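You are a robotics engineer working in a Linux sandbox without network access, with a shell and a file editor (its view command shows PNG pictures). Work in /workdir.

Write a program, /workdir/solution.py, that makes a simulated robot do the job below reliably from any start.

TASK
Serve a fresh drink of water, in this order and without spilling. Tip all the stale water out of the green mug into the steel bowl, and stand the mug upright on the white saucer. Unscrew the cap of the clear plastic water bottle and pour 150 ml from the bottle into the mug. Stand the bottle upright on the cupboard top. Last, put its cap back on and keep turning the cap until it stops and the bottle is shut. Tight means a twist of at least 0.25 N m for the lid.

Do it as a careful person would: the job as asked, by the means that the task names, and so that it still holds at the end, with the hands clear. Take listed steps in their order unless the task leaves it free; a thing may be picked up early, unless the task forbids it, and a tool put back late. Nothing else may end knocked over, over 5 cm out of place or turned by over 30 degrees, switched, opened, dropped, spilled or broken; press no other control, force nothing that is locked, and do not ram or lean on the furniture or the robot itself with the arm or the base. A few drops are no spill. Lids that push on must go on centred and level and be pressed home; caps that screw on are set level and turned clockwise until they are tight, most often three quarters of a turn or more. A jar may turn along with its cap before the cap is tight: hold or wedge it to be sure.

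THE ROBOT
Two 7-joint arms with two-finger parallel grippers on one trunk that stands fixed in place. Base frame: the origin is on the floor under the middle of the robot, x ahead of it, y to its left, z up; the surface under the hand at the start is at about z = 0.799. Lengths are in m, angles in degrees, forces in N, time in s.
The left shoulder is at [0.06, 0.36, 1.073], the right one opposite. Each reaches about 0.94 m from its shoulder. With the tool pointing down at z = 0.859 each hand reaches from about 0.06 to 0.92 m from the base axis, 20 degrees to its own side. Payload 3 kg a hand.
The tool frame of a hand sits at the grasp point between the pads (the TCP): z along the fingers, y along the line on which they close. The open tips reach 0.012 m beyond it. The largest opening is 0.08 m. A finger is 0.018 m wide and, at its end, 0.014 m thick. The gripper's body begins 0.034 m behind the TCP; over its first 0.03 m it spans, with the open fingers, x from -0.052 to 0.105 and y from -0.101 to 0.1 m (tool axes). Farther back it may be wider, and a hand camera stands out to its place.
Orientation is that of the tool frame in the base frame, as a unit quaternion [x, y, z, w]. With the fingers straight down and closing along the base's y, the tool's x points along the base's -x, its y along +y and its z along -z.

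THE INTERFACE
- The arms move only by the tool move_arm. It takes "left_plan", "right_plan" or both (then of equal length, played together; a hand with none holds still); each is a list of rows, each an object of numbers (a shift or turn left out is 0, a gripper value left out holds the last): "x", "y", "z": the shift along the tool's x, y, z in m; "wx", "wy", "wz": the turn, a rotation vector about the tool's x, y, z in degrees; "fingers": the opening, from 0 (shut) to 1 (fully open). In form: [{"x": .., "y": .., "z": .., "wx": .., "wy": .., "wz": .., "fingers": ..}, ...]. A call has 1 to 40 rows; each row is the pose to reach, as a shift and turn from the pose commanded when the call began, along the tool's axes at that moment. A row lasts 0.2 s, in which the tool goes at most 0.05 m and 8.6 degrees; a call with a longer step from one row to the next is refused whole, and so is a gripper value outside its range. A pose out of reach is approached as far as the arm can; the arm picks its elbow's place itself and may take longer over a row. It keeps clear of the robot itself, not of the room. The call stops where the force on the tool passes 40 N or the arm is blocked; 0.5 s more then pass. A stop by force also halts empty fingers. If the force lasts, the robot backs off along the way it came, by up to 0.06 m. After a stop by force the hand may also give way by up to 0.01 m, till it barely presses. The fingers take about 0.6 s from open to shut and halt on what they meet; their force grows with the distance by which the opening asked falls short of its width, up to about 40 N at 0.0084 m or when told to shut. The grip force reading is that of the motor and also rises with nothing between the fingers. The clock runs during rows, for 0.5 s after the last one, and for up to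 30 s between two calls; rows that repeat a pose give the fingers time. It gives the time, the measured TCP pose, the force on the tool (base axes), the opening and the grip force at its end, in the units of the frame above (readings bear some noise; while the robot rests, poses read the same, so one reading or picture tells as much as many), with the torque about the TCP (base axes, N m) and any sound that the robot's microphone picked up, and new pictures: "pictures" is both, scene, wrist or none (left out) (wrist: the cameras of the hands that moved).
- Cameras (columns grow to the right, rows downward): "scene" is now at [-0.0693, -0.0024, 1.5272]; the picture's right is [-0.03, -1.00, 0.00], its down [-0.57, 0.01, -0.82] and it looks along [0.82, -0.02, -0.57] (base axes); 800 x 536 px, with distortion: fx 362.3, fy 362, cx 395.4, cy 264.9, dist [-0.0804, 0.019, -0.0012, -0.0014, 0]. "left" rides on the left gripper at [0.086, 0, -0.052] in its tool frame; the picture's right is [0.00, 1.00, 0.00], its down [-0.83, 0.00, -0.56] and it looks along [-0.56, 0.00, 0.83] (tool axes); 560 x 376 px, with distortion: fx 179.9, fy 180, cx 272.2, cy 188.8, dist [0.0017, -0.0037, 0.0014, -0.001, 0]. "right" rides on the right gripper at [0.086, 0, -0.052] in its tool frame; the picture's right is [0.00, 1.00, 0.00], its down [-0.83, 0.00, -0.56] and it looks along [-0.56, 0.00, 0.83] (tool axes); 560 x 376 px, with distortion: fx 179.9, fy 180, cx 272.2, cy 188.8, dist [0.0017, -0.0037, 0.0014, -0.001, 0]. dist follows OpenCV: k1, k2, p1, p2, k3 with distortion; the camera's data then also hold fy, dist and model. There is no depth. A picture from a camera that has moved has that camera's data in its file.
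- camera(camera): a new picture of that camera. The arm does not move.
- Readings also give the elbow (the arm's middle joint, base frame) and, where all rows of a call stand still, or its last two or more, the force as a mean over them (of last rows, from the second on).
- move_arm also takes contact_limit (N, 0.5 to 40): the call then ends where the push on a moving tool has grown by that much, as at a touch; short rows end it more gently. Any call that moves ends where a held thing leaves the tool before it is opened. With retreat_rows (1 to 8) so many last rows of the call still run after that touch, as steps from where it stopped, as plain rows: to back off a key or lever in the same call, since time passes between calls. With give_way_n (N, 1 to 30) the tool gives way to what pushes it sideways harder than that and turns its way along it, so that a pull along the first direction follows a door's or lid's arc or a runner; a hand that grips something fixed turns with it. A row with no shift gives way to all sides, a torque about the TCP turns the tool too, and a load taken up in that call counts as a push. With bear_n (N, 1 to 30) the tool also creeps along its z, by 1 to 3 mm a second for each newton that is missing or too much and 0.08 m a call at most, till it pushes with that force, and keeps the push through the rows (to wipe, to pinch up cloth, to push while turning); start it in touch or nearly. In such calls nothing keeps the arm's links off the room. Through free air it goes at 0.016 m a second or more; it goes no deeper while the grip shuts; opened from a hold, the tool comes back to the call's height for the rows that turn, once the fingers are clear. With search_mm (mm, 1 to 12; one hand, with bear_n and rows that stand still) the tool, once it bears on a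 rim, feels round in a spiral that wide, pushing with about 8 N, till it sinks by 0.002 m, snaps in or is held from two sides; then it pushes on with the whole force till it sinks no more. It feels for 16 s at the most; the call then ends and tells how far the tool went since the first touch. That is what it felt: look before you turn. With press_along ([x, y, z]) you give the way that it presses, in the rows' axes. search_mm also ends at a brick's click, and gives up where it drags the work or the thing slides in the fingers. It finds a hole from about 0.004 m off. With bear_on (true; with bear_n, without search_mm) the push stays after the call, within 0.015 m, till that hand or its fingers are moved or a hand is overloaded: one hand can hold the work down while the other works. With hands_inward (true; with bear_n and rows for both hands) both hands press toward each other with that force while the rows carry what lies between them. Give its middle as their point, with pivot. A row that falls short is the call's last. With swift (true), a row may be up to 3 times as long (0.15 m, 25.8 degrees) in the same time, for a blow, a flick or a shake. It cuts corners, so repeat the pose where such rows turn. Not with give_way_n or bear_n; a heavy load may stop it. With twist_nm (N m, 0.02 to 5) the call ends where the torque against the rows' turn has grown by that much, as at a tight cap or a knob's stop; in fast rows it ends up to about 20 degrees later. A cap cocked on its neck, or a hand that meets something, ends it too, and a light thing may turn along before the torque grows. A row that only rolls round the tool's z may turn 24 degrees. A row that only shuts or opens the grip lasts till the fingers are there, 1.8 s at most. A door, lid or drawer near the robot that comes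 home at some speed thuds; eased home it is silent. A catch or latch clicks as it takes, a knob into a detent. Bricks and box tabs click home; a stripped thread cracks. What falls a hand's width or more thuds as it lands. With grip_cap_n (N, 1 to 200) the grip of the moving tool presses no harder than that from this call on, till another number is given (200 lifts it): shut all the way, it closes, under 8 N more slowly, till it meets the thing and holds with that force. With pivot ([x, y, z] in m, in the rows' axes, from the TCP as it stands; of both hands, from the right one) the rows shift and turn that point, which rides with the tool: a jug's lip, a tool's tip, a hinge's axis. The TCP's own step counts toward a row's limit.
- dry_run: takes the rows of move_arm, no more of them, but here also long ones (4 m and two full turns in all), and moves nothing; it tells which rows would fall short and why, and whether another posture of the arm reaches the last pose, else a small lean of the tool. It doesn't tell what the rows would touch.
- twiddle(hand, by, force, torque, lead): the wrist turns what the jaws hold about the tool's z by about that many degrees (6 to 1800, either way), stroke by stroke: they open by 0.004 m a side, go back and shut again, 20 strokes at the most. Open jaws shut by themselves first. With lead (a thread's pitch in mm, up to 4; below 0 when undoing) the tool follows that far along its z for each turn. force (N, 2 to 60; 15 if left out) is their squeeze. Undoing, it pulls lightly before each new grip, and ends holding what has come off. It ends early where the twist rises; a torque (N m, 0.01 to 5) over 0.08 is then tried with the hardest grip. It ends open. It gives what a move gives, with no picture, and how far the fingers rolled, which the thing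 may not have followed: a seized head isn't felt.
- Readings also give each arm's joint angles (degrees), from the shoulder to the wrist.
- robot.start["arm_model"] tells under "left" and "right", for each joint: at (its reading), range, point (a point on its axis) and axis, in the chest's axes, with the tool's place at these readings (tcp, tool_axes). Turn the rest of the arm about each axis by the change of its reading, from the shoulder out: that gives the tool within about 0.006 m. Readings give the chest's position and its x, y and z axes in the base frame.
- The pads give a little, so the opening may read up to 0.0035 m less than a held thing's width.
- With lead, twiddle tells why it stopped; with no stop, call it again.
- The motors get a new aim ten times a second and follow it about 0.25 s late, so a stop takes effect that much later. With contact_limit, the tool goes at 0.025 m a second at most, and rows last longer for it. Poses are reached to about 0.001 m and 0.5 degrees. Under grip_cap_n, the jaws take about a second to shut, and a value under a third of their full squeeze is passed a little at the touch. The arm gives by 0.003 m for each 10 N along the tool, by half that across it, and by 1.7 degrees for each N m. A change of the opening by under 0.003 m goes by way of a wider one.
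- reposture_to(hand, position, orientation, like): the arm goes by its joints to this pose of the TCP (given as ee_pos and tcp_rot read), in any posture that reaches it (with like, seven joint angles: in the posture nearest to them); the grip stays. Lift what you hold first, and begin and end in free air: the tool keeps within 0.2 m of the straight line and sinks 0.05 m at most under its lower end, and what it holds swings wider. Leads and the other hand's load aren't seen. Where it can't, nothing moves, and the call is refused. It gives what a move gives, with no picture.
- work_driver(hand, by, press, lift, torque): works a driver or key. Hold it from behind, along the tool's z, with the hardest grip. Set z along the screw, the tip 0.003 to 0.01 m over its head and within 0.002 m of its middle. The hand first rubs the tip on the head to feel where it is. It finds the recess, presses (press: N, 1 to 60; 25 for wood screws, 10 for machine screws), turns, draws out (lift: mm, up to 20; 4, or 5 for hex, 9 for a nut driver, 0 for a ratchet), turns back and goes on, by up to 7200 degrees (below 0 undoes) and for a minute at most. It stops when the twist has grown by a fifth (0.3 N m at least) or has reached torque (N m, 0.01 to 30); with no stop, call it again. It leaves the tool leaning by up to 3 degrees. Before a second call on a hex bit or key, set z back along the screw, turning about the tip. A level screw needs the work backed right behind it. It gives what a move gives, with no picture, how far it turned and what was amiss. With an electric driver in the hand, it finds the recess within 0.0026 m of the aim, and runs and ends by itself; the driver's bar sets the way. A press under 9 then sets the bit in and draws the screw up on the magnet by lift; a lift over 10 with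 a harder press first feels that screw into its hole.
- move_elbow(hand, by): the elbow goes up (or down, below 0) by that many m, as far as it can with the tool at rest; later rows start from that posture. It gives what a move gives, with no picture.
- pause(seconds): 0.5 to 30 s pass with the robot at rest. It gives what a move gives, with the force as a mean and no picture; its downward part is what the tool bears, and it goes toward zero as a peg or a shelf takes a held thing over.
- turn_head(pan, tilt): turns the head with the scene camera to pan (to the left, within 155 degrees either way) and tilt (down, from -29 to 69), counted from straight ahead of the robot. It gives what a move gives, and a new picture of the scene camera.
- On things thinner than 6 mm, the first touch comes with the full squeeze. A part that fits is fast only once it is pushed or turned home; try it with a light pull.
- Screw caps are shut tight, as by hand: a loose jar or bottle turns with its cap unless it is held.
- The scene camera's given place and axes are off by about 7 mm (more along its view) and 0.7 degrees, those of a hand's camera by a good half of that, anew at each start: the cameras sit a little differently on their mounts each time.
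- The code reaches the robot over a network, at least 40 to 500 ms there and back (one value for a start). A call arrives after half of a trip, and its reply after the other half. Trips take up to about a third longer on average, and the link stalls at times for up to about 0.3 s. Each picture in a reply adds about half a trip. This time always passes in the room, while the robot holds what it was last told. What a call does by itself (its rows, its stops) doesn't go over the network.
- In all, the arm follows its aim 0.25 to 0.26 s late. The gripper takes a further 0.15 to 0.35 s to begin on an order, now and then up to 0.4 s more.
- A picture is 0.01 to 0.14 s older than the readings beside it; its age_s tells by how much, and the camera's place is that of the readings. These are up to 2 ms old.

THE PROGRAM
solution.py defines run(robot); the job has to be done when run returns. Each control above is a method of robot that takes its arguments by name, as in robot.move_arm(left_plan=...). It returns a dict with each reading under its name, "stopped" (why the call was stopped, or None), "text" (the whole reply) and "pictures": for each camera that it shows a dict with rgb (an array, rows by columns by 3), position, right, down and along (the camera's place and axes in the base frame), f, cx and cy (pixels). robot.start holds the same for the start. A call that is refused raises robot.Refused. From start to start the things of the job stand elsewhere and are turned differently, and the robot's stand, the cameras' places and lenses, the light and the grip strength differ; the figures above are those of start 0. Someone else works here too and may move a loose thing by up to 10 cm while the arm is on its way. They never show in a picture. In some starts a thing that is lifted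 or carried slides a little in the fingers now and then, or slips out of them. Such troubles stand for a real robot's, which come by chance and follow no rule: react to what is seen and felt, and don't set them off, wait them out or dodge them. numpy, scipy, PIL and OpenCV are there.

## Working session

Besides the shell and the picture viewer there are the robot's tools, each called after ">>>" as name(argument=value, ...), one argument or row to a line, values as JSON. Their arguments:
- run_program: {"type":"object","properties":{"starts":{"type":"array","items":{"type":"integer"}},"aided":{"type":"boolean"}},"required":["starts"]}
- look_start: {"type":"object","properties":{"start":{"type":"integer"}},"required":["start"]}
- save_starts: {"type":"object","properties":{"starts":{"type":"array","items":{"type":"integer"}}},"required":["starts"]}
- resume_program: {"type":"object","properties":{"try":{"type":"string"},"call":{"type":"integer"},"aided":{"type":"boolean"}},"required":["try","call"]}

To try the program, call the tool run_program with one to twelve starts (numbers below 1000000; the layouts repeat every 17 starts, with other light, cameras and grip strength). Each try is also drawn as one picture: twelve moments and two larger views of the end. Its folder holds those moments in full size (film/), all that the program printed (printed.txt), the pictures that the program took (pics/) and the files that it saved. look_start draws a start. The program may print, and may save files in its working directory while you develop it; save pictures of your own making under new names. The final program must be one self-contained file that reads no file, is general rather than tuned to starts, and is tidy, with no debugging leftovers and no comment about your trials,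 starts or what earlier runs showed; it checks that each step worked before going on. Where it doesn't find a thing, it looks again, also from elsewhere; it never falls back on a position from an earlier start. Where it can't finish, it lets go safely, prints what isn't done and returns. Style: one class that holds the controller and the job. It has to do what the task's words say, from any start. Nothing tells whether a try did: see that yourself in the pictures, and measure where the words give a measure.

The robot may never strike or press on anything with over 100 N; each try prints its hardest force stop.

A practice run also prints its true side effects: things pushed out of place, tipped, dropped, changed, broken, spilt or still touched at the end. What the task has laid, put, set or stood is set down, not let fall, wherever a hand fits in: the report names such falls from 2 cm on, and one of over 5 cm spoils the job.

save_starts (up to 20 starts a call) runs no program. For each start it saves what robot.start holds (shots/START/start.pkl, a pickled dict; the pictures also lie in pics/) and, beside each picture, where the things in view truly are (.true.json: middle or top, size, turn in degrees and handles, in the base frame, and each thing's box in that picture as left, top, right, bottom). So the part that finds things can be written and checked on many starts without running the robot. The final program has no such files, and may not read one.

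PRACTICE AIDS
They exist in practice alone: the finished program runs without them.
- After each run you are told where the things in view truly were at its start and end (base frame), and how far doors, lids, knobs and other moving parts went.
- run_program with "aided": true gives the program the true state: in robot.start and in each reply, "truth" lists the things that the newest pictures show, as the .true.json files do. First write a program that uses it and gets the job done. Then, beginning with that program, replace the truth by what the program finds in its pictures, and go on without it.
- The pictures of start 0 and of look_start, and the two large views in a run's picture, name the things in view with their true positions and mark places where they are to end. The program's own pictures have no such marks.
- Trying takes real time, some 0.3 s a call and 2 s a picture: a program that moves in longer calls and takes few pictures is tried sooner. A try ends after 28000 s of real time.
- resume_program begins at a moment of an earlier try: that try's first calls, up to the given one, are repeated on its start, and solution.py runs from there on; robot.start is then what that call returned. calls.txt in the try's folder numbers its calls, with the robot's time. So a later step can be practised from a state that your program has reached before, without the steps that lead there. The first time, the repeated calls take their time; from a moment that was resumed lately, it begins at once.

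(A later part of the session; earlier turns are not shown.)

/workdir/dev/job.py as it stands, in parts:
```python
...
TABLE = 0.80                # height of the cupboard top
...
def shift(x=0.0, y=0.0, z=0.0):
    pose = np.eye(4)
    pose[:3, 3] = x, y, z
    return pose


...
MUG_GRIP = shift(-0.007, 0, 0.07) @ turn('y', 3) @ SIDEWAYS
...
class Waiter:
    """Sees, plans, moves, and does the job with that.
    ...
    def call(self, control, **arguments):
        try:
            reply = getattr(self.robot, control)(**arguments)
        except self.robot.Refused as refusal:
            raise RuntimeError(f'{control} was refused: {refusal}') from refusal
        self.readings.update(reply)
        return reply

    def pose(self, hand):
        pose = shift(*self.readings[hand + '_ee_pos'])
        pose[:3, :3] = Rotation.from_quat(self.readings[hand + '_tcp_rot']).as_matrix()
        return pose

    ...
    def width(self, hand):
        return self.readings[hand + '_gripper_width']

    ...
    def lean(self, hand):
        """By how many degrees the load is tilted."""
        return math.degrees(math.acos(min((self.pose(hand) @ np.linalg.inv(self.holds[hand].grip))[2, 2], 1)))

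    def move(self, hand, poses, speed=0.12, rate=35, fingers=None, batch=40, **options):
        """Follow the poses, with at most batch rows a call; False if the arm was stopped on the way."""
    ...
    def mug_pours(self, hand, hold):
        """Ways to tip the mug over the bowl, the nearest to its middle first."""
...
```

```bash
cd /workdir; sed -n 800,1152p dev/job.py
```

```text
        costs = self.side_costs(hand, places) + 2 * self.crowding(gaps) + np.abs(wrap(handles - mug[3])) / 400 \
            + 2 * np.linalg.norm(places[:, :2] - mug[:2], axis=1) + 2 * (places[:, 1] > self.places['bottle'][1])
        for _ in range(8):
            if not np.any(costs < np.inf):
                break
            k = costs.argmin()
            pinch = self.plan_pinch(goals[k])
            if pinch:
                self.places['mug'] = goals[k]
                grippable = self.plan_mug_grip(hand, 1.2)
                self.places['mug'] = mug
                if grippable:
                    return pinch
            costs[np.linalg.norm((places - places[k]) * (1, 1, 1, 0.001), axis=1) < 0.035] = np.inf
        return None

    def restage_mug(self, pinch):
        self.take(pinch, 0.006)
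        self.lift(pinch.hand)
        self.carry(pinch.hand, [[frame(self.place_of(pinch.onward[-1], pinch)) @ self.holds[pinch.hand].grip]])
        self.set_down(pinch.hand)
        self.let_go(pinch.hand)
        self.look([pinch.hand], 'mug')

    def take_mug(self):
        """Get the mug's body into a hand, turning the mug first if need be; gives that hand."""
        for hand in ('right', 'left'):
            plan = self.plan_mug_grip(hand, 1.2)
            pinch = None if plan else self.plan_restaging(hand)
            if pinch:
                self.restage_mug(pinch)
                if pinch.hand != hand:
                    self.watch(pinch.hand, self.places['mug'])
                plan = self.plan_mug_grip(hand, 3)
                if not plan:
                    raise RuntimeError('the mug still cannot be gripped from the side')
            if plan:
                self.take(plan, 0.078)
                self.lift(hand)
                return hand
        raise RuntimeError('there is no room to grip the mug')

    def empty_mug(self, hand):
        """Tip the mug far over above the bowl, and check by its weight that nothing is left."""
        self.look([OTHER[hand]])
        pour = self.carry_to(hand, 'bowl', self.mug_pours)
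        self.follow(hand, pour[1:7])
        self.follow(hand, pour[7:], rate=12, batch=10)
        weights = [self.weigh(hand, 3)]
        while len(weights) < 2 or weights[-1] < weights[-2] - 0.25:
            weights.append(self.weigh(hand, 3))
        self.follow(hand, pour[-2::-1])
        self.mug_emptied = True

    def mug_is_on_saucer(self):
        return np.linalg.norm(self.places['mug'][:2] - self.places['saucer'][:2]) < 0.02

    def serve_mug(self):
        hand = self.take_mug()
        if not self.mug_emptied:
            self.empty_mug(hand)
            self.watch(OTHER[hand], self.places['saucer'])
        descent = self.carry_to(hand, 'saucer', self.saucer_paths)
        self.follow(hand, [shift(z=0.025) @ descent[-1]])
        self.set_down(hand, WELL)
        self.let_go(hand)
        if not (self.look(OTHER, 'mug') and self.mug_is_on_saucer()):
            raise RuntimeError('the mug does not stand on the saucer')
        self.rise(hand)

    # ------------------------------------------------------------ the bottle

    def bottle_costs(self, places):
        """How well the left hand can grip the bottle at these places and headings."""
        gaps = self.approach_gap(places, BOTTLE_GRIP, 0.08, 'bottle')
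        swings = wrap(bearing(places[:, :2] - self.shoulder('left')) - places[:, 3])
        return np.where(gaps > 0.008, self.crowding(gaps) + ((swings - 25) / 70) ** 2, np.inf)

    def work_places(self):
        """Places where the left hand can hold the bottle and the right reaches its cap, best first."""
        bottle = self.places['bottle']
        spots, room = self.spots('bottle')
        spots, room = np.vstack([bottle[:2], spots]), np.r_[0.03, room]
        headings = np.arange(-70, 1, 10.0)
        places = np.array([(*spot, 0, heading) for spot in spots for heading in headings])
        reach = np.linalg.norm(places[:, :2] - self.shoulder('right'), axis=1)
        costs = self.bottle_costs(places) + np.repeat(self.crowding(room - 0.015), len(headings)) \
            + 30 * np.maximum(reach - 0.73, 0) + np.linalg.norm(places[:, :2] - bottle[:2], axis=1) \
            + 2 * (places[:, 1] < self.places['mug'][1])
        costs[reach > 0.778] = np.inf
        return [places[k] for k in np.argsort(costs)[:12:3] if costs[k] < np.inf]

    def bottle_pours(self, hand, hold):
        """Paths of the bottle from upright before the mug to level with its lip over the mug."""
        mug = self.places['mug'][:2]
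        for swing in (35, 20, 50, 5):
            heading = bearing(mug - self.shoulder(hand)) - swing
            yield self.tipping(hold, mug - 0.013 * toward(heading + 90), heading, 1, np.arange(0, 91, 5), sweep=0.14)

    def plan_bottle_grip(self):
        """A grip on the bottle for the left hand, with the place to open it at."""
        def planner(place, work):
            there = self.route('left', hold, place + LIFT, work + LIFT)
            onward = self.route('left', hold, work + LIFT, self.place_of(pour[0], hold))
            if there is None or onward is None:
                return None
            path = [*there, frame(work) @ hold.grip, *onward, *pour]
            plan = self.plan_take('left', 'bottle', BOTTLE_GRIP, 0.08, place[3], path)
            if plan:
                plan.work = work
            return plan

        hold = self.hold(BOTTLE_GRIP, 0.06, 'bottle')
        pour = next(self.bottle_pours('left', hold))
        places = np.stack(np.broadcast_arrays(*self.places['bottle'][:3], np.arange(-90, 41, 10.0)), 1)
        options = [(cost + 0.1 * rank, place, work) for rank, work in enumerate(self.work_places())
                   for cost, place in zip(self.bottle_costs(places), places)]
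        plan = self.cheapest(planner, options, 10)
        if plan is None:
            raise RuntimeError('there is no room to grip the bottle')
        return plan

    def stand_bottle(self, place):
        """Stand the bottle at that place, let it settle, and hold it there."""
        self.put_down('left', place)
        self.release('left')
        self.holds['left'] = self.hold(BOTTLE_GRIP)
        self.move('left', [frame(self.places['bottle']) @ BOTTLE_GRIP], speed=0.05)
        self.close('left', 'bottle', 0.06)

    def hold_bottle(self):
        """Have the left hand hold the bottle, standing where the right reaches its cap."""
        if self.carried('bottle'):
            return
        self.watch('right', (self.places['bottle'] + self.places['mug']) / 2)
        plan = self.plan_bottle_grip()
        self.take(plan, 0.06)
        if np.linalg.norm(plan.work[:2] - plan.place[:2]) > 0.001:
            self.lift('left')
            self.stand_bottle(plan.work)

    def come_down(self, place, turning=0):
        """Bring the right hand to a place over the bottle, in a posture that lets it turn that far."""
        hold = self.holds['right']
        self.rise('right')
        entry = frame(self.overhead('right', hold, place)) @ hold.grip
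        poses = [frame(place - (0, 0, 0.03, angle)) @ hold.grip for angle in range(0, turning + 1, 90)]
        joints, strain = self.best_posture('right', [entry, *poses], ['bottle'])
        if strain == np.inf:
            raise RuntimeError('the right hand does not reach the top of the bottle')
        self.reposture('right', entry, joints)
        self.travel('right', place)

    def grip_cap(self):
        """Close the right hand on the cap of the held bottle."""
        place = np.r_[self.places['bottle'][:3], 45] + CAP_SEAT
        self.holds['right'] = self.hold(CAP_GRIP, 0.06)
        self.come_down(place + (0, 0, 0.035, 0))
        seen = self.bottle_top()
        if seen is None:
            raise RuntimeError('the cap is not to be seen on the bottle')
        place[:2] = (place[:2] + seen) / 2
        self.follow('right', [frame(place + LIFT) @ CAP_GRIP])
        self.move('right', [frame(place) @ CAP_GRIP], speed=0.025, contact_limit=5)
        if abs(self.grip('right', 0) - 0.031) > 0.003:
            raise RuntimeError('the fingers did not close on the cap')

    def unscrew(self):
        """Take the cap off the bottle and keep it in the right hand."""
        self.hold_bottle()
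        self.grip_cap()
        self.cap = 'loose'
        for _ in range(3):
            reply = self.call('twiddle', hand='right', by=-720, force=40, lead=-3, torque=2)
            parting = self.place('right')
            if 'come off' in (reply['stopped'] or '') and self.lift_cap():
                self.opened = SimpleNamespace(cap=parting, bottle=self.places['bottle'], neck=self.bottle_top())
                return
        raise RuntimeError('the cap does not come off')

    def lift_cap(self):
        """Pull the gripped cap up gently; whether it came free of the bottle."""
        pose = self.pose('right')
        if self.move('right', [shift(z=0.03) @ pose], speed=0.015, contact_limit=8):
            self.cap, self.holds['right'] = 'off', self.hold(CAP_GRIP, 0.031, 'cap')
            self.check_load('right')
            return True
        self.cap, self.holds['right'] = 'loose', self.hold(CAP_GRIP, 0.06)
        self.move('right', [pose], speed=0.01)
        return False

    def weigh_bottle(self):
        """Find how much has left the lifted bottle since it was first weighed."""
        weight = self.weigh('left', 60)
        self.reseat('left')
        self.full = self.full or weight
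        self.poured = (self.full - weight) / NEWTON_PER_ML

    def pour(self, path):
        """Tilt on along the path in steps, weighing the bottle after each, until the drink is poured."""
        tilt, doubt = 72.5 + self.poured / ML_PER_DEGREE, 0.0
        for _ in range(25):
            missing = DRINK_ML - DRIBBLE_ML - self.poured
            if missing < 3 or tilt > 89:
                break
            step = min(missing, 0.5 * missing + 3, 50) / ML_PER_DEGREE
            self.follow('left', [path[round(min((tilt + step) / 90, 1) * (len(path) - 1))]], rate=5, speed=0.03)
            self.weigh('left', 5)
            gain, tilt = max(self.lean('left') - tilt, 0) * ML_PER_DEGREE, max(self.lean('left'), tilt)
            expected, doubt = self.poured + gain, doubt + (0.4 * gain + 1) ** 2
            seconds = 4 if expected < DRINK_ML - 60 else 12 if expected < DRINK_ML - 30 else 30
            weighed = (self.full - self.weigh('left', seconds)) / NEWTON_PER_ML
            trust = doubt / (doubt + WEIGHING_ML ** 2 / seconds)
            self.poured, doubt = expected + trust * (weighed - expected), doubt * (1 - trust)

    def fill_mug(self):
        """Pour the drink, and stand the bottle where it was."""
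        self.hold_bottle()
        self.watch('right', self.places['mug'])
        self.look(['right'], 'mug')
        self.lift('left')
        self.weigh_bottle()
        for _ in range(3):
            path = self.carry_to('left', 'mug', self.bottle_pours)
            self.follow('left', path[1:14], rate=20)
            ready = self.undisturbed('left', 'mug')
            if ready and self.mug_is_on_saucer():
                self.pour(self.spread(path, 1, 0.05))
            self.follow('left', path[13::-1], rate=20, batch=12)
            if ready:
                break
        self.weigh_bottle()
        print(f'By its weight, the bottle has given {self.poured:.0f} ml.')
        self.stand_bottle(self.places['bottle'])

    def seat_cap(self, place):
        """Lower the cap on to the neck, feeling for it if it stays on the rim; whether it sits."""
        self.follow('right', [frame(place + (0, 0, 0.01, 0)) @ CAP_GRIP], speed=0.05)
        touched = not self.move('right', [frame(place - (0, 0, 0.014, 0)) @ CAP_GRIP], speed=0.01, contact_limit=4)
        if self.place('right')[2] > place[2] + 0.002:
            self.call('move_arm', right_plan=[{}] * 5, bear_n=8, search_mm=6)
        return touched and self.place('right')[2] < place[2] + 0.002

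    def replace_cap(self):
        """Set the cap on the bottle and turn it into the thread without letting go."""
        if not self.carried('cap'):
            raise RuntimeError('the cap is lost')
        self.hold_bottle()
        opened = self.opened
        place = opened.cap + (self.places['bottle'] - opened.bottle) * (1, 1, 0, 0)
        self.come_down(place + (0, 0, 0.03, 0), 270)
        neck = self.bottle_top()
        if neck is not None and opened.neck is not None:
            place[:2] = opened.cap[:2] + neck - opened.neck
        if self.seat_cap(place):
            self.start_thread()
        if not self.lift_cap():
            self.turn_tight()

    def start_thread(self):
        """Turn the seated cap while pressing it down; turn it back if it jams early."""
        start = self.pose('right')
        for quarter in range(3):
            rows = [{'wz': 10.0 * k} for k in range(1, 10)]
            if self.call('move_arm', right_plan=rows, bear_n=6, twist_nm=0.3)['stopped']:
                if quarter == 0:
                    self.move('right', [start])
                return

    def turn_tight(self):
        """Turn the gripped cap until it stops at the twist asked for."""
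        for _ in range(2):
            reply = self.call('twiddle', hand='right', by=720, force=30, lead=3, torque=TIGHT_NM)
            if 'rose to the torque' in (reply['stopped'] or ''):
                self.cap = 'tight'
                return
        raise RuntimeError('the cap does not become tight')

    def tighten(self):
        self.hold_bottle()
        self.grip_cap()
        self.turn_tight()

    # --------------------------------------------------------------- the job

    def free_hand(self, hand):
        """Put down what the hand holds, unless it is the cap of the open bottle, and raise the hand."""
        hold = self.holds[hand]
        if hold.lifted:
            self.level(hand)
            self.put_down(hand, self.places[hold.name] - (0, 0, 0, hold.heading))
        if self.is_low(hand) and not (hold.name == 'cap' and self.lift_cap()):
            self.let_go(hand)
        self.rise(hand)

    def level(self, hand):
        """Bring a tilted load upright, clear of what it was held over."""
        if self.lean(hand) > 5:
            upright = frame(self.place(hand)) @ self.holds[hand].grip
            upright[:3, 3] = self.pose(hand)[:3, 3] + (0, 0, 0.03)
            self.follow(hand, [upright])

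    def next_step(self):
        mug_stands = self.mug_emptied and self.mug_is_on_saucer()
        if mug_stands and self.poured < ENOUGH_ML:
            return self.fill_mug if self.cap == 'off' else self.unscrew
        if self.cap != 'tight':
            return self.replace_cap if self.cap == 'off' else self.tighten
        if any(map(self.is_low, OTHER)):
            return self.clear_hands
        return None if mug_stands else self.serve_mug

    def clear_hands(self):
        """Free both hands and survey the cupboard top with them, each time from other places."""
        *lookout, self.aside = next(self.lookouts)
        self.call('pause', seconds=0.5)
        for hand in ('right', 'left'):
            self.free_hand(hand)
            self.watch(hand, lookout)
        self.survey()

    def do_job(self):
        for _ in range(ATTEMPTS):
            try:
                self.clear_hands()
                for step in itertools.islice(iter(self.next_step, None), 12):
                    step()
                if self.next_step() is None:
                    return
            except RuntimeError as trouble:
                print('Trouble:', trouble)
        self.give_up()

    def give_up(self):
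        for hand in ('right', 'left'):
            try:
                self.free_hand(hand)
                if self.holds[hand].name:
                    spots, room = self.spots('mug')
                    self.put_down(hand, np.r_[spots[room.argmax()], self.place(hand)[2:]])
                    self.let_go(hand)
                    self.rise(hand)
            except RuntimeError as trouble:
                print('Trouble:', trouble)
        undone = {'the mug is not emptied': not self.mug_emptied,
                  'the mug is not on the saucer': not (self.overview and self.mug_is_on_saucer()),
                  'the drink is not poured': self.poured < ENOUGH_ML,
                  'the bottle is not shut': self.cap != 'tight'}
        print('Not done:', '; '.join(what for what, so in undone.items() if so) or 'the last check')


def run(robot):
    Waiter(robot).do_job()
```

```bash
cd /workdir/dev; cat mont.py; python3 mont.py s81 1.0 2 ../runs/016_start81/pics/018_right.png ../runs/016_start81/pics/021_right.png ../runs/016_start81/pics/023_right.png ../runs/016_start81/pics/025_left.png ../runs/016_start81/pics/028_left.png ../runs/016_start81/pics/029_right.png; ls ../runs/016_start80/pics | grep png
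```

```text
import sys,cv2,numpy as np,pickle
# mont.py out scale cols files...
out,sc,cols=sys.argv[1],float(sys.argv[2]),int(sys.argv[3]); ims=[]
for f in sys.argv[4:]:
    crop=None
    if ':' in f: f,c=f.split(':'); crop=list(map(int,c.split(',')))
    if f.endswith('pkl'):
        d=pickle.load(open(f,'rb')); im=(d['rgb'] if 'rgb' in d else cv2.imdecode(d['png'],1))[...,::-1]
    else: im=cv2.imread(f)
    if crop: im=im[crop[1]:crop[3],crop[0]:crop[2]]
    im=cv2.resize(np.ascontiguousarray(im),None,fx=sc,fy=sc,interpolation=cv2.INTER_CUBIC if sc>1 else cv2.INTER_AREA)
    cv2.putText(im,'/'.join(f.split('/')[-2:])[:-4],(3,14),0,0.45,(0,0,255),1)
    ims.append(im)
H=max(i.shape[0] for i in ims);W=max(i.shape[1] for i in ims)
g=np.zeros((H*((len(ims)+cols-1)//cols),W*cols,3),np.uint8)
for k,i in enumerate(ims): g[k//cols*H:k//cols*H+i.shape[0],k%cols*W:k%cols*W+i.shape[1]]=i
cv2.imwrite('/workdir/dev/v/'+out+'.png',g)
000_left.png
000_right.png
000_scene.png
010_left.png
011_right.png
012_scene.png
015_right.png
017_right.png
018_left.png
019_scene.png
022_right.png
025_right.png
028_right.png
030_right.png
032_left.png
043_left.png
044_right.png
045_scene.png
048_right.png
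050_right.png
053_right.png
057_right.png
060_right.png
069_right.png
073_right.png
076_right.png
078_right.png
082_right.png
084_right.png
086_right.png
088_left.png
091_left.png
092_right.png
107_left.png
108_right.png
115_left.png
116_right.png
121_left.png
123_left.png
126_left.png
130_left.png
132_left.png
134_left.png
150_right.png
157_right.png
160_right.png
161_left.png
162_scene.png
163_left.png
165_left.png
195_left.png
197_right.png
198_left.png
199_scene.png
200_left.png
202_right.png
203_left.png
204_scene.png
220_left.png
221_right.png
222_scene.png
225_left.png
227_left.png
230_left.png
234_left.png
236_left.png
250_right.png
251_left.png
253_left.png
282_left.png
284_right.png
285_left.png
287_right.png
288_left.png
397_left.png
410_right.png
433_left.png
434_right.png
435_scene.png
```

View /workdir/dev/v/s81.png

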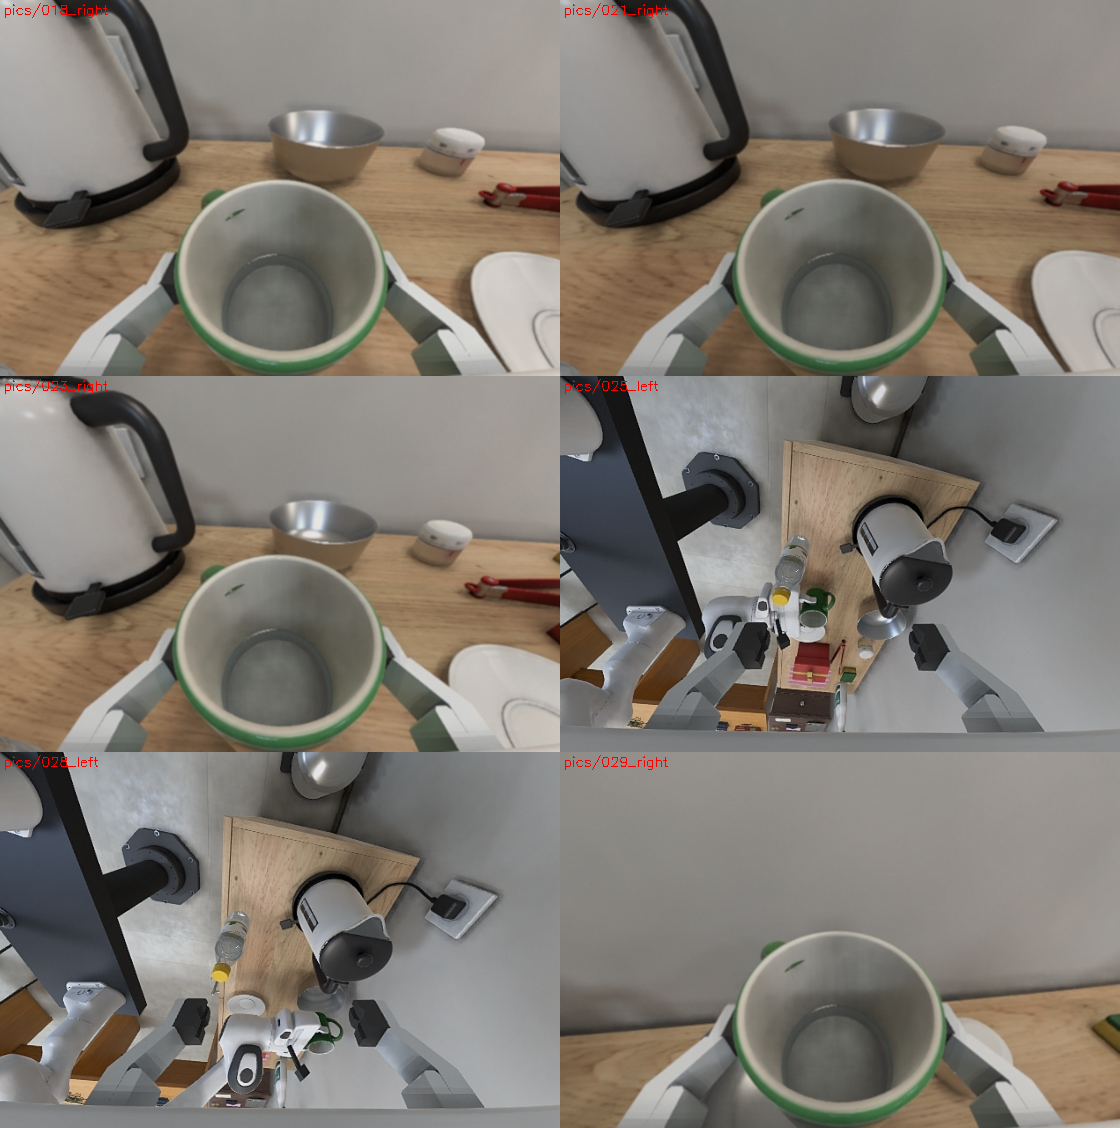

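View /workdir/runs/016_start80/film.png

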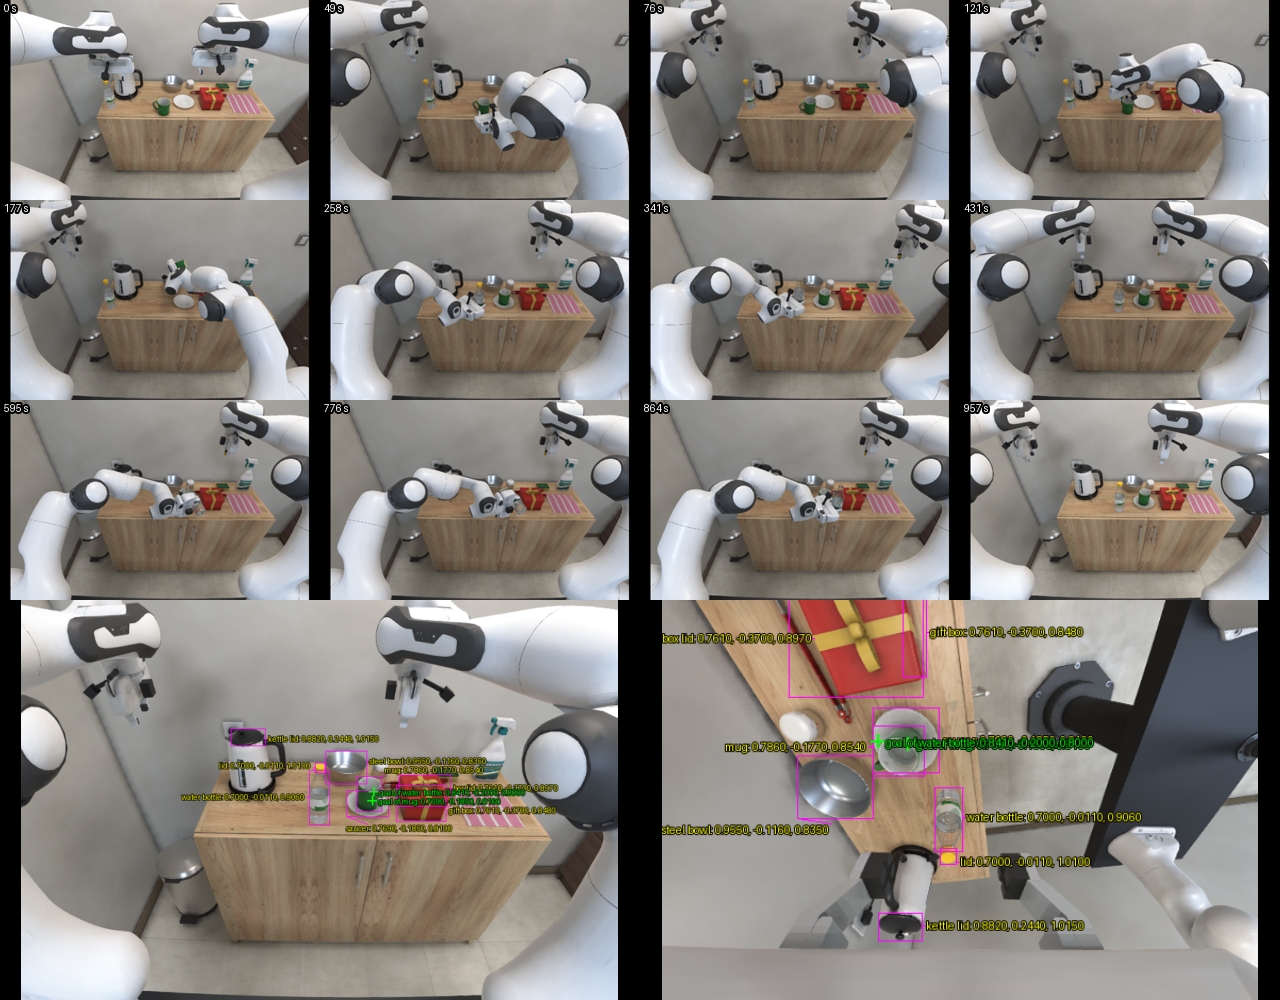

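```bash
cd /workdir; cp solution.py dev/good_v3.py; cmp solution.py runs/016_start81/solution.py && echo same; cat > solution.py <<'EOF'
def run(robot):
    print(robot.start['text'])
EOF
cat dev/aid.py; cat dev/build.py
```

```text
same
import pickle, time, sys, traceback
np.set_printoptions(precision=4, suppress=True, linewidth=200)


class Logged:
    def __init__(s, robot):
        s._r = robot; s._log = open('log.txt', 'w'); s._n = 0; s._t0 = time.time(); s.W = None; s._last = {}; s._tr = {}
    def __getattr__(s, n):
        f = getattr(s._r, n)
        if not callable(f) or n == 'Refused': return f
        def g(**kw):
            names = [fr.name for fr in traceback.extract_stack()[:-1] if fr.name not in ('call', 'move', 'run', 'do_job', 'snap', 'picture', 'follow')][-3:]
            r = f(**kw); s._n += 1; s._last.update(r); L = s._last
            h = kw.get('hand') or ('left' if 'left_plan' in kw else 'right' if 'right_plan' in kw else None)
            line = '%3d w%4.0f t%6.1f %-9s %-45s' % (s._n, time.time() - s._t0, L.get('t', 0), n[:9], '/'.join(names))
            if h: line += ' %s p%s q%s F%s w%.4f' % (h[0], L[h + '_ee_pos'], [round(v) for v in L[h + '_joint angles']], L[h + '_contact_force'], L[h + '_gripper_width'])
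            if n == 'pause': line += ' %s L%s R%s' % (kw['seconds'], L.get('left_mean force'), L.get('right_mean force')) + ' lean %.2f est %.1f' % (s.W.lean('left'), s.W.poured)
            if r.get('stopped'): line += ' STOP ' + r['stopped'][:110]
            for t in r['text'].split('\n'):
                if t.startswith(('heard', 'fingers rolled', 'strokes')) or 'went since' in t or 'short' in t or 'fell' in t: line += ' | ' + t[:130]
            T = r.get('truth') or []
            if isinstance(T, dict): T = T['things']
            for t in T:
                if t['name'] in ('mug', 'water bottle', 'lid', 'saucer', 'steel bowl'):
                    v = (t['centre'], t['yaw'], t['tilt'], {k: x for k, x in t.items() if k not in ('name', 'centre', 'yaw', 'tilt', 'size', 'box', 'handles', 'foot_top_z')})
                    if s._tr.get(t['name']) != v: line += '\n            %s %s' % (t['name'], v); s._tr[t['name']] = v
            s._log.write(line + '\n'); s._log.flush()
            for cam, p in r.get('pictures', {}).items():
                d = dict(p); d['png'] = cv2.imencode('.png', d.pop('rgb'))[1]; d['truth'] = T; d['cam'] = cam; d['where'] = names
                d['read'] = {k: v for k, v in L.items() if k not in ('pictures', 'text', 'truth')}
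                d['places'] = {k: v.copy() for k, v in s.W.places.items()}; d['holds'] = {k: dict(vars(v)) for k, v in s.W.holds.items()}
                pickle.dump(d, open('p%03d_%s.pkl' % (s._n, cam), 'wb'))
            return r
        return g


def run(robot):
    robot = Logged(robot)
    robot._last.update(robot.start)
    pickle.dump(robot.start, open('start.pkl', 'wb'))
    robot.W = Waiter(robot)
    robot.W.do_job()
import sys
def build(sight='sight0.py', aid=None):
    s=open('/workdir/dev/job.py').read().replace('#SIGHT\n',open('/workdir/dev/'+sight).read())
    if aid: s+='\n\n'+open('/workdir/dev/'+aid).read()
    return s
if __name__=='__main__':
    open('/workdir/solution.py','w').write(build(*sys.argv[1:]))
```

>>> resume_program(
  try="016_start81",
  call=25,
)

```text
start 81: the program ran to its end; ended at 50 s after 0 calls; force stops 0; side effects: bowl tipped; bowl was pushed out of place; bowl is still touched; mug was dropped, not set down; picture: runs/017_start81/film.png
truly, at the start (base frame, m): mug middle [0.692, 0.008, 0.847], turned 47.0 degrees; steel bowl middle [0.91, -0.056, 0.835], turned -165.0 degrees; saucer middle [0.667, -0.206, 0.81], turned 180.0 degrees; water bottle middle [0.607, 0.159, 0.906], turned 10.0 degrees; cupboard top top [0.791, -0.2, 0.8], turned -90.0 degrees; lid middle [0.607, 0.159, 1.01], turned 10.0 degrees; kettle lid middle [0.832, 0.244, 1.015], turned to -0.0 degrees (shut 0.0, open 82.0); box lid middle [0.711, -0.37, 0.897], turned -90.0 degrees; kettle switch middle [0.735, 0.192, 0.838], turned to 0.0 degrees (shut 0.0, open 14.0); kettle middle [0.831, 0.216, 0.914], turned -90.0 degrees
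truly, at the end (base frame, m): mug middle [0.91, -0.121, 0.86], turned 34.0 degrees; steel bowl middle [0.9, -0.104, 0.865], turned -172.0 degrees; saucer middle [0.667, -0.206, 0.81], turned 180.0 degrees; water bottle middle [0.607, 0.159, 0.906], turned 10.0 degrees; cupboard top top [0.791, -0.2, 0.8], turned -90.0 degrees; dial middle [0.921, -0.26, 0.848], turned to 0.0 degrees (shut 0.0, open 355.0); kitchen timer middle [0.921, -0.26, 0.817], turned -90.0 degrees; kettle lid middle [0.832, 0.244, 1.015], turned to -0.0 degrees (shut 0.0, open 82.0); lid middle [0.607, 0.159, 1.01], turned 10.0 degrees; tongs middle [0.844, -0.395, 0.815], turned -90.0 degrees; box lid middle [0.711, -0.37, 0.897], turned -90.0 degrees; gift box middle [0.711, -0.37, 0.848], turned -90.0 degrees; kettle middle [0.831, 0.216, 0.914], turned -90.0 degrees; kettle switch middle [0.735, 0.192, 0.838], turned to 0.0 degrees (shut 0.0, open 14.0); kettle base middle [0.831, 0.248, 0.811], turned -90.0 degrees; kettle base plug middle [1.008, 0.34, 0.94], turned -90.0 degrees
truly, parts that move: kettle lid turns from 0 (shut) to 82 (open) degrees: -0 at the start, -0 to -0 on the way, -0 at the end; kettle switch turns from 0 (shut) to 14 (open) degrees: 0 at the start, 0 to 0 on the way, 0 at the end; dial turns from 0 (shut) to 355 (open) degrees: 0 at the start, 0 to 0 on the way, 0 at the end
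t: 49.6
left_ee_pos: [0.6799, 0.3306, 1.1997]
left_tcp_rot: [0.641, 0.768, -0.002, 0.0]
left_contact_force: [0.5, 0.4, 0.0]
left_ft_torque: [-0.02, -0.01, 0.04]
left_gripper_width: 0.08
left_grip_force: 0.1
left_joint angles: [2.6, 11.2, 0.1, 85.0, 0.2, 83.9, -77.1]
left_elbow: [0.2031, 0.3536, 1.3661]
right_ee_pos: [0.892, -0.1139, 0.9751]
right_tcp_rot: [0.703, 0.169, 0.648, 0.24]
right_contact_force: [0.5, 0.8, 0.4]
right_ft_torque: [0.06, 0.04, -0.05]
right_gripper_width: 0.0001
right_grip_force: 33.5
right_joint angles: [18.4, 51.3, 1.5, 73.2, -137.2, 40.6, -69.0]
right_elbow: [0.3414, -0.264, 1.2049]
right joints allow a turn about the tool's z of: [210.0, -150.0]
chest position: [0.0001, 0.0001, 1.0729]
chest axes: [[1.0, 0.0, -0.0001], [0.0, 1.0, -0.0001], [0.0001, 0.0001, 1.0]]
head pan, tilt: [6.4, 44.4]
stopped in row 9 (right hand): the held thing left the tool; the commanded pose is now the measured one
```

```bash
cd /workdir; cp dev/good_v3.py solution.py; cat >> solution.py <<'EOF'


def run(robot):
    np.set_printoptions(precision=4, suppress=True, linewidth=200)
    W = Waiter(robot)
    print(robot.start['text'])
    W.places = {'bowl': np.array([0.91, -0.056, 0, 0]), 'saucer': np.array([0.667, -0.206, 0, 0]),
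                'bottle': np.array([0.607, 0.159, 0, 0]), 'kettle': np.array([0.831, 0.248, 0, -90.])}
    W.front = 0.57
    W.fixtures = [(0.8, 0, 0.3, 0.8, 0, TABLE)]
    hold = W.holds['right'] = W.hold(MUG_GRIP, 0.078, 'mug', 30)
    here = W.pose('right')
    paths = list(W.mug_pours('right', hold))
    pour = min(paths, key=lambda p: np.linalg.norm((p[0] - here)[:3]))
    print(here, pour[0])
    pour = np.array([shift(*(here[:3, 3] - pour[0][:3, 3])) @ p for p in pour])
    def show(r):
        T = r.get('truth') or []
        if isinstance(T, dict): T = T['things']
        print(r['t'], W.pose('right')[:3, 3], 'lean', round(W.lean('right'), 1), r.get('right_contact_force'), r.get('right_ft_torque'), W.width('right'), r.get('right_grip_force'), r.get('stopped'))
        for t in T:
            if t['name'] in ('mug', 'steel bowl'):
                print('     ', t['name'], t['centre'], t['yaw'], t['tilt'], 'in tool', (np.linalg.inv(W.pose('right')) @ np.r_[t['centre'], 1])[:3])
    show(W.call('camera', camera='right'))
    for p in pour[1:8]:
        W.move('right', [p], pictures='wrist')
        show(W.readings)
EOF
```

```text
(no output)
```

>>> resume_program(
  try="016_start81",
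  call=24,
  aided=true,
)

```text
start 81: the program crashed; ended at 48 s after 1 calls; force stops 0; side effects: mug is still touched; picture: runs/018_start81/film.png
truly, at the start (base frame, m): mug middle [0.692, 0.008, 0.847], turned 47.0 degrees; steel bowl middle [0.91, -0.056, 0.835], turned -165.0 degrees; saucer middle [0.667, -0.206, 0.81], turned 180.0 degrees; water bottle middle [0.607, 0.159, 0.906], turned 10.0 degrees; cupboard top top [0.791, -0.2, 0.8], turned -90.0 degrees; lid middle [0.607, 0.159, 1.01], turned 10.0 degrees; kettle lid middle [0.832, 0.244, 1.015], turned to -0.0 degrees (shut 0.0, open 82.0); box lid middle [0.711, -0.37, 0.897], turned -90.0 degrees; kettle switch middle [0.735, 0.192, 0.838], turned to 0.0 degrees (shut 0.0, open 14.0); kettle middle [0.831, 0.216, 0.914], turned -90.0 degrees
truly, at the end (base frame, m): mug middle [0.913, -0.098, 0.944], turned 38.0 degrees; steel bowl middle [0.91, -0.056, 0.835], turned -165.0 degrees; saucer middle [0.667, -0.206, 0.81], turned 180.0 degrees; water bottle middle [0.607, 0.159, 0.906], turned 10.0 degrees; cupboard top top [0.791, -0.2, 0.8], turned -90.0 degrees; dial middle [0.921, -0.26, 0.848], turned to 0.0 degrees (shut 0.0, open 355.0); kitchen timer middle [0.921, -0.26, 0.817], turned -90.0 degrees; kettle lid middle [0.832, 0.244, 1.015], turned to -0.0 degrees (shut 0.0, open 82.0); lid middle [0.607, 0.159, 1.01], turned 10.0 degrees; tongs middle [0.844, -0.395, 0.815], turned -90.0 degrees; box lid middle [0.711, -0.37, 0.897], turned -90.0 degrees; gift box middle [0.711, -0.37, 0.848], turned -90.0 degrees; kettle middle [0.831, 0.216, 0.914], turned -90.0 degrees; kettle switch middle [0.735, 0.192, 0.838], turned to 0.0 degrees (shut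 0.0, open 14.0); kettle base middle [0.831, 0.248, 0.811], turned -90.0 degrees; kettle base plug middle [1.008, 0.34, 0.94], turned -90.0 degrees
truly, parts that move: kettle lid turns from 0 (shut) to 82 (open) degrees: -0 at the start, -0 to -0 on the way, -0 at the end; kettle switch turns from 0 (shut) to 14 (open) degrees: 0 at the start, 0 to 0 on the way, 0 at the end; dial turns from 0 (shut) to 355 (open) degrees: 0 at the start, 0 to 0 on the way, 0 at the end
taken
[[ 0.0508 -0.0918  0.9945  0.8927]
 [-0.0038 -0.9958 -0.0918 -0.108 ]
 [ 0.9987  0.0009 -0.0509  0.966 ]
 [ 0.      0.      0.      1.    ]] [[ 0.0521 -0.0926  0.9943  0.8889]
 [-0.0048 -0.9957 -0.0925 -0.1095]
 [ 0.9986  0.     -0.0523  0.965 ]
 [ 0.      0.      0.      1.    ]]
Traceback (most recent call last):
  File "solution.py", line 1452, in run
    show(W.call('camera', camera='right'))
    ~~~~^^^^^^^^^^^^^^^^^^^^^^^^^^^^^^^^^^
  File "solution.py", line 1448, in show
    print(r['t'], W.pose('right')[:3, 3], 'lean', round(W.lean('right'), 1), r.get('right_contact_force'), r.get('right_ft_torque'), W.width('right'), r.get('right_grip_force'), r.get('stopped'))
          ~^^^^^
KeyError: 't'
```

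```bash
cd /workdir; cp dev/good_v3.py solution.py; ls runs/018_start81/pics
```

```text
030_right.json
030_right.png
031_right.json
031_right.png
```

```bash
cd /workdir; cp runs/018_start81/solution.py solution.py; sed -i "s/    show(W.call('camera', camera='right'))/    W.call('camera', camera='right'); show(W.readings)/; s/print(r\['t'\]/print(r.get('t')/" solution.py; tail -12 solution.py
```

```text
    pour = np.array([shift(*(here[:3, 3] - pour[0][:3, 3])) @ p for p in pour])
    def show(r):
        T = r.get('truth') or []
        if isinstance(T, dict): T = T['things']
        print(r.get('t'), W.pose('right')[:3, 3], 'lean', round(W.lean('right'), 1), r.get('right_contact_force'), r.get('right_ft_torque'), W.width('right'), r.get('right_grip_force'), r.get('stopped'))
        for t in T:
            if t['name'] in ('mug', 'steel bowl'):
                print('     ', t['name'], t['centre'], t['yaw'], t['tilt'], 'in tool', (np.linalg.inv(W.pose('right')) @ np.r_[t['centre'], 1])[:3])
    W.call('camera', camera='right'); show(W.readings)
    for p in pour[1:8]:
        W.move('right', [p], pictures='wrist')
        show(W.readings)
```

>>> resume_program(
  try="016_start81",
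  call=24,
  aided=true,
)

```text
start 81: the program ran to its end; ended at 56 s after 8 calls; force stops 0; side effects: mug tipped; mug was dropped, not set down; picture: runs/019_start81/film.png
truly, at the start (base frame, m): mug middle [0.692, 0.008, 0.847], turned 47.0 degrees; steel bowl middle [0.91, -0.056, 0.835], turned -165.0 degrees; saucer middle [0.667, -0.206, 0.81], turned 180.0 degrees; water bottle middle [0.607, 0.159, 0.906], turned 10.0 degrees; cupboard top top [0.791, -0.2, 0.8], turned -90.0 degrees; lid middle [0.607, 0.159, 1.01], turned 10.0 degrees; kettle lid middle [0.832, 0.244, 1.015], turned to -0.0 degrees (shut 0.0, open 82.0); box lid middle [0.711, -0.37, 0.897], turned -90.0 degrees; kettle switch middle [0.735, 0.192, 0.838], turned to 0.0 degrees (shut 0.0, open 14.0); kettle middle [0.831, 0.216, 0.914], turned -90.0 degrees
truly, at the end (base frame, m): mug middle [0.924, -0.064, 0.838], turned -28.0 degrees; steel bowl middle [0.916, -0.055, 0.835], turned -170.0 degrees; saucer middle [0.667, -0.206, 0.81], turned 180.0 degrees; water bottle middle [0.607, 0.159, 0.906], turned 10.0 degrees; cupboard top top [0.791, -0.2, 0.8], turned -90.0 degrees; dial middle [0.921, -0.26, 0.848], turned to 0.0 degrees (shut 0.0, open 355.0); kitchen timer middle [0.921, -0.26, 0.817], turned -90.0 degrees; kettle lid middle [0.832, 0.244, 1.015], turned to -0.0 degrees (shut 0.0, open 82.0); lid middle [0.607, 0.159, 1.01], turned 10.0 degrees; box lid middle [0.711, -0.37, 0.897], turned -90.0 degrees; tongs middle [0.844, -0.395, 0.815], turned -90.0 degrees; kettle middle [0.831, 0.216, 0.914], turned -90.0 degrees; gift box middle [0.711, -0.37, 0.848], turned -90.0 degrees; kettle switch middle [0.735, 0.192, 0.838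], turned to 0.0 degrees (shut 0.0, open 14.0); kettle base middle [0.831, 0.248, 0.811], turned -90.0 degrees; kettle base plug middle [1.008, 0.34, 0.94], turned -90.0 degrees
truly, parts that move: kettle lid turns from 0 (shut) to 82 (open) degrees: -0 at the start, -0 to -0 on the way, -0 at the end; kettle switch turns from 0 (shut) to 14 (open) degrees: 0 at the start, 0 to 0 on the way, 0 at the end; dial turns from 0 (shut) to 355 (open) degrees: 0 at the start, 0 to 0 on the way, 0 at the end
taken
[[ 0.0509 -0.0904  0.9946  0.8926]
 [-0.0023 -0.9959 -0.0904 -0.108 ]
 [ 0.9987  0.0023 -0.0509  0.9662]
 [ 0.      0.      0.      1.    ]] [[ 0.0521 -0.0926  0.9943  0.8889]
 [-0.0048 -0.9957 -0.0925 -0.1095]
 [ 0.9986  0.     -0.0523  0.965 ]
 [ 0.      0.      0.      1.    ]]
47.4 [ 0.8926 -0.108   0.9662] lean 0.2 [0.5, -0.2, -4.0] [0.02, 0.03, 0.01] 0.0786 43.7 None
      mug [0.913, -0.098, 0.944] 38.0 0 in tool [-0.0212 -0.0119  0.0205]
      steel bowl [0.91, -0.056, 0.835] -165.0 0 in tool [-0.1303 -0.0537  0.0193]
50.1 [ 0.893  -0.1115  0.969 ] lean 10.0 [-0.4, 0.5, -0.2] [-0.01, 0.0, 0.02] 0.0 33.6 stopped in row 2 (right hand): the held thing left the tool; the commanded pose is now the measured one
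      mug [0.924, -0.064, 0.838] -28.0 89 in tool [-0.1189 -0.0722  0.0322]
      steel bowl [0.916, -0.055, 0.835] -170.0 0 in tool [-0.1208 -0.0808  0.0235]
51.1 [ 0.8918 -0.1146  0.9723] lean 20.0 [0.0, 0.4, -0.6] [-0.04, -0.02, -0.02] 0.0 33.9 None
      mug [0.924, -0.064, 0.838] -28.0 89 in tool [-0.1063 -0.0962  0.0329]
      steel bowl [0.916, -0.055, 0.835] -170.0 0 in tool [-0.1067 -0.1049  0.0241]
52.1 [ 0.8921 -0.1159  0.9727] lean 30.0 [0.2, 0.5, -0.2] [-0.03, -0.03, -0.01] 0.0 33.3 None
      mug [0.924, -0.064, 0.838] -28.0 89 in tool [-0.0879 -0.1147  0.031 ]
      steel bowl [0.916, -0.055, 0.835] -170.0 0 in tool [-0.0869 -0.1233  0.0221]
53.1 [ 0.8917 -0.1139  0.9727] lean 40.0 [0.6, 0.2, -0.4] [0.01, 0.03, 0.01] 0.0 33.8 None
      mug [0.924, -0.064, 0.838] -28.0 89 in tool [-0.0677 -0.1267  0.0322]
      steel bowl [0.916, -0.055, 0.835] -170.0 0 in tool [-0.0652 -0.135   0.0233]
54.1 [ 0.893  -0.1129  0.9799] lean 49.8 [-0.2, -0.1, -0.5] [0.0, 0.02, -0.01] 0.0 33.7 None
      mug [0.924, -0.064, 0.838] -28.0 89 in tool [-0.0508 -0.1418  0.0283]
      steel bowl [0.916, -0.055, 0.835] -170.0 0 in tool [-0.0469 -0.1494  0.0192]
55.1 [ 0.8923 -0.1113  0.9883] lean 60.3 [0.1, 0.3, 1.0] [-0.02, 0.0, -0.01] 0.0 33.5 None
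      mug [0.924, -0.064, 0.838] -28.0 89 in tool [-0.0297 -0.1553  0.0287]
      steel bowl [0.916, -0.055, 0.835] -170.0 0 in tool [-0.0245 -0.162   0.0196]
56.0 [ 0.8923 -0.1054  0.9938] lean 70.2 [-0.4, 0.7, -0.1] [-0.02, -0.04, 0.0] 0.0 34.1 None
      mug [0.924, -0.064, 0.838] -28.0 89 in tool [-0.0098 -0.1615  0.0285]
      steel bowl [0.916, -0.055, 0.835] -170.0 0 in tool [-0.0036 -0.1671  0.0194]
```

```bash
cd /workdir; cp dev/good_v3.py solution.py; ls runs/019_start81/pics
```

```text
031_right.json
031_right.png
032_right.json
032_right.png
033_right.json
033_right.png
034_right.json
034_right.png
035_right.json
035_right.png
036_right.json
036_right.png
038_right.json
038_right.png
039_right.json
039_right.png
040_right.json
040_right.png
```

```bash
cd /workdir; cmp solution.py runs/016_start81/solution.py && echo same; cd dev; fs=""; for s in 71 72 73 74 75 77 80 82 83 84 85; do fs="$fs ../runs/016_start$s/film.png:170,660,530,880"; done; python3 mont.py e016 1.1 3 $fs
```

```text
same
```

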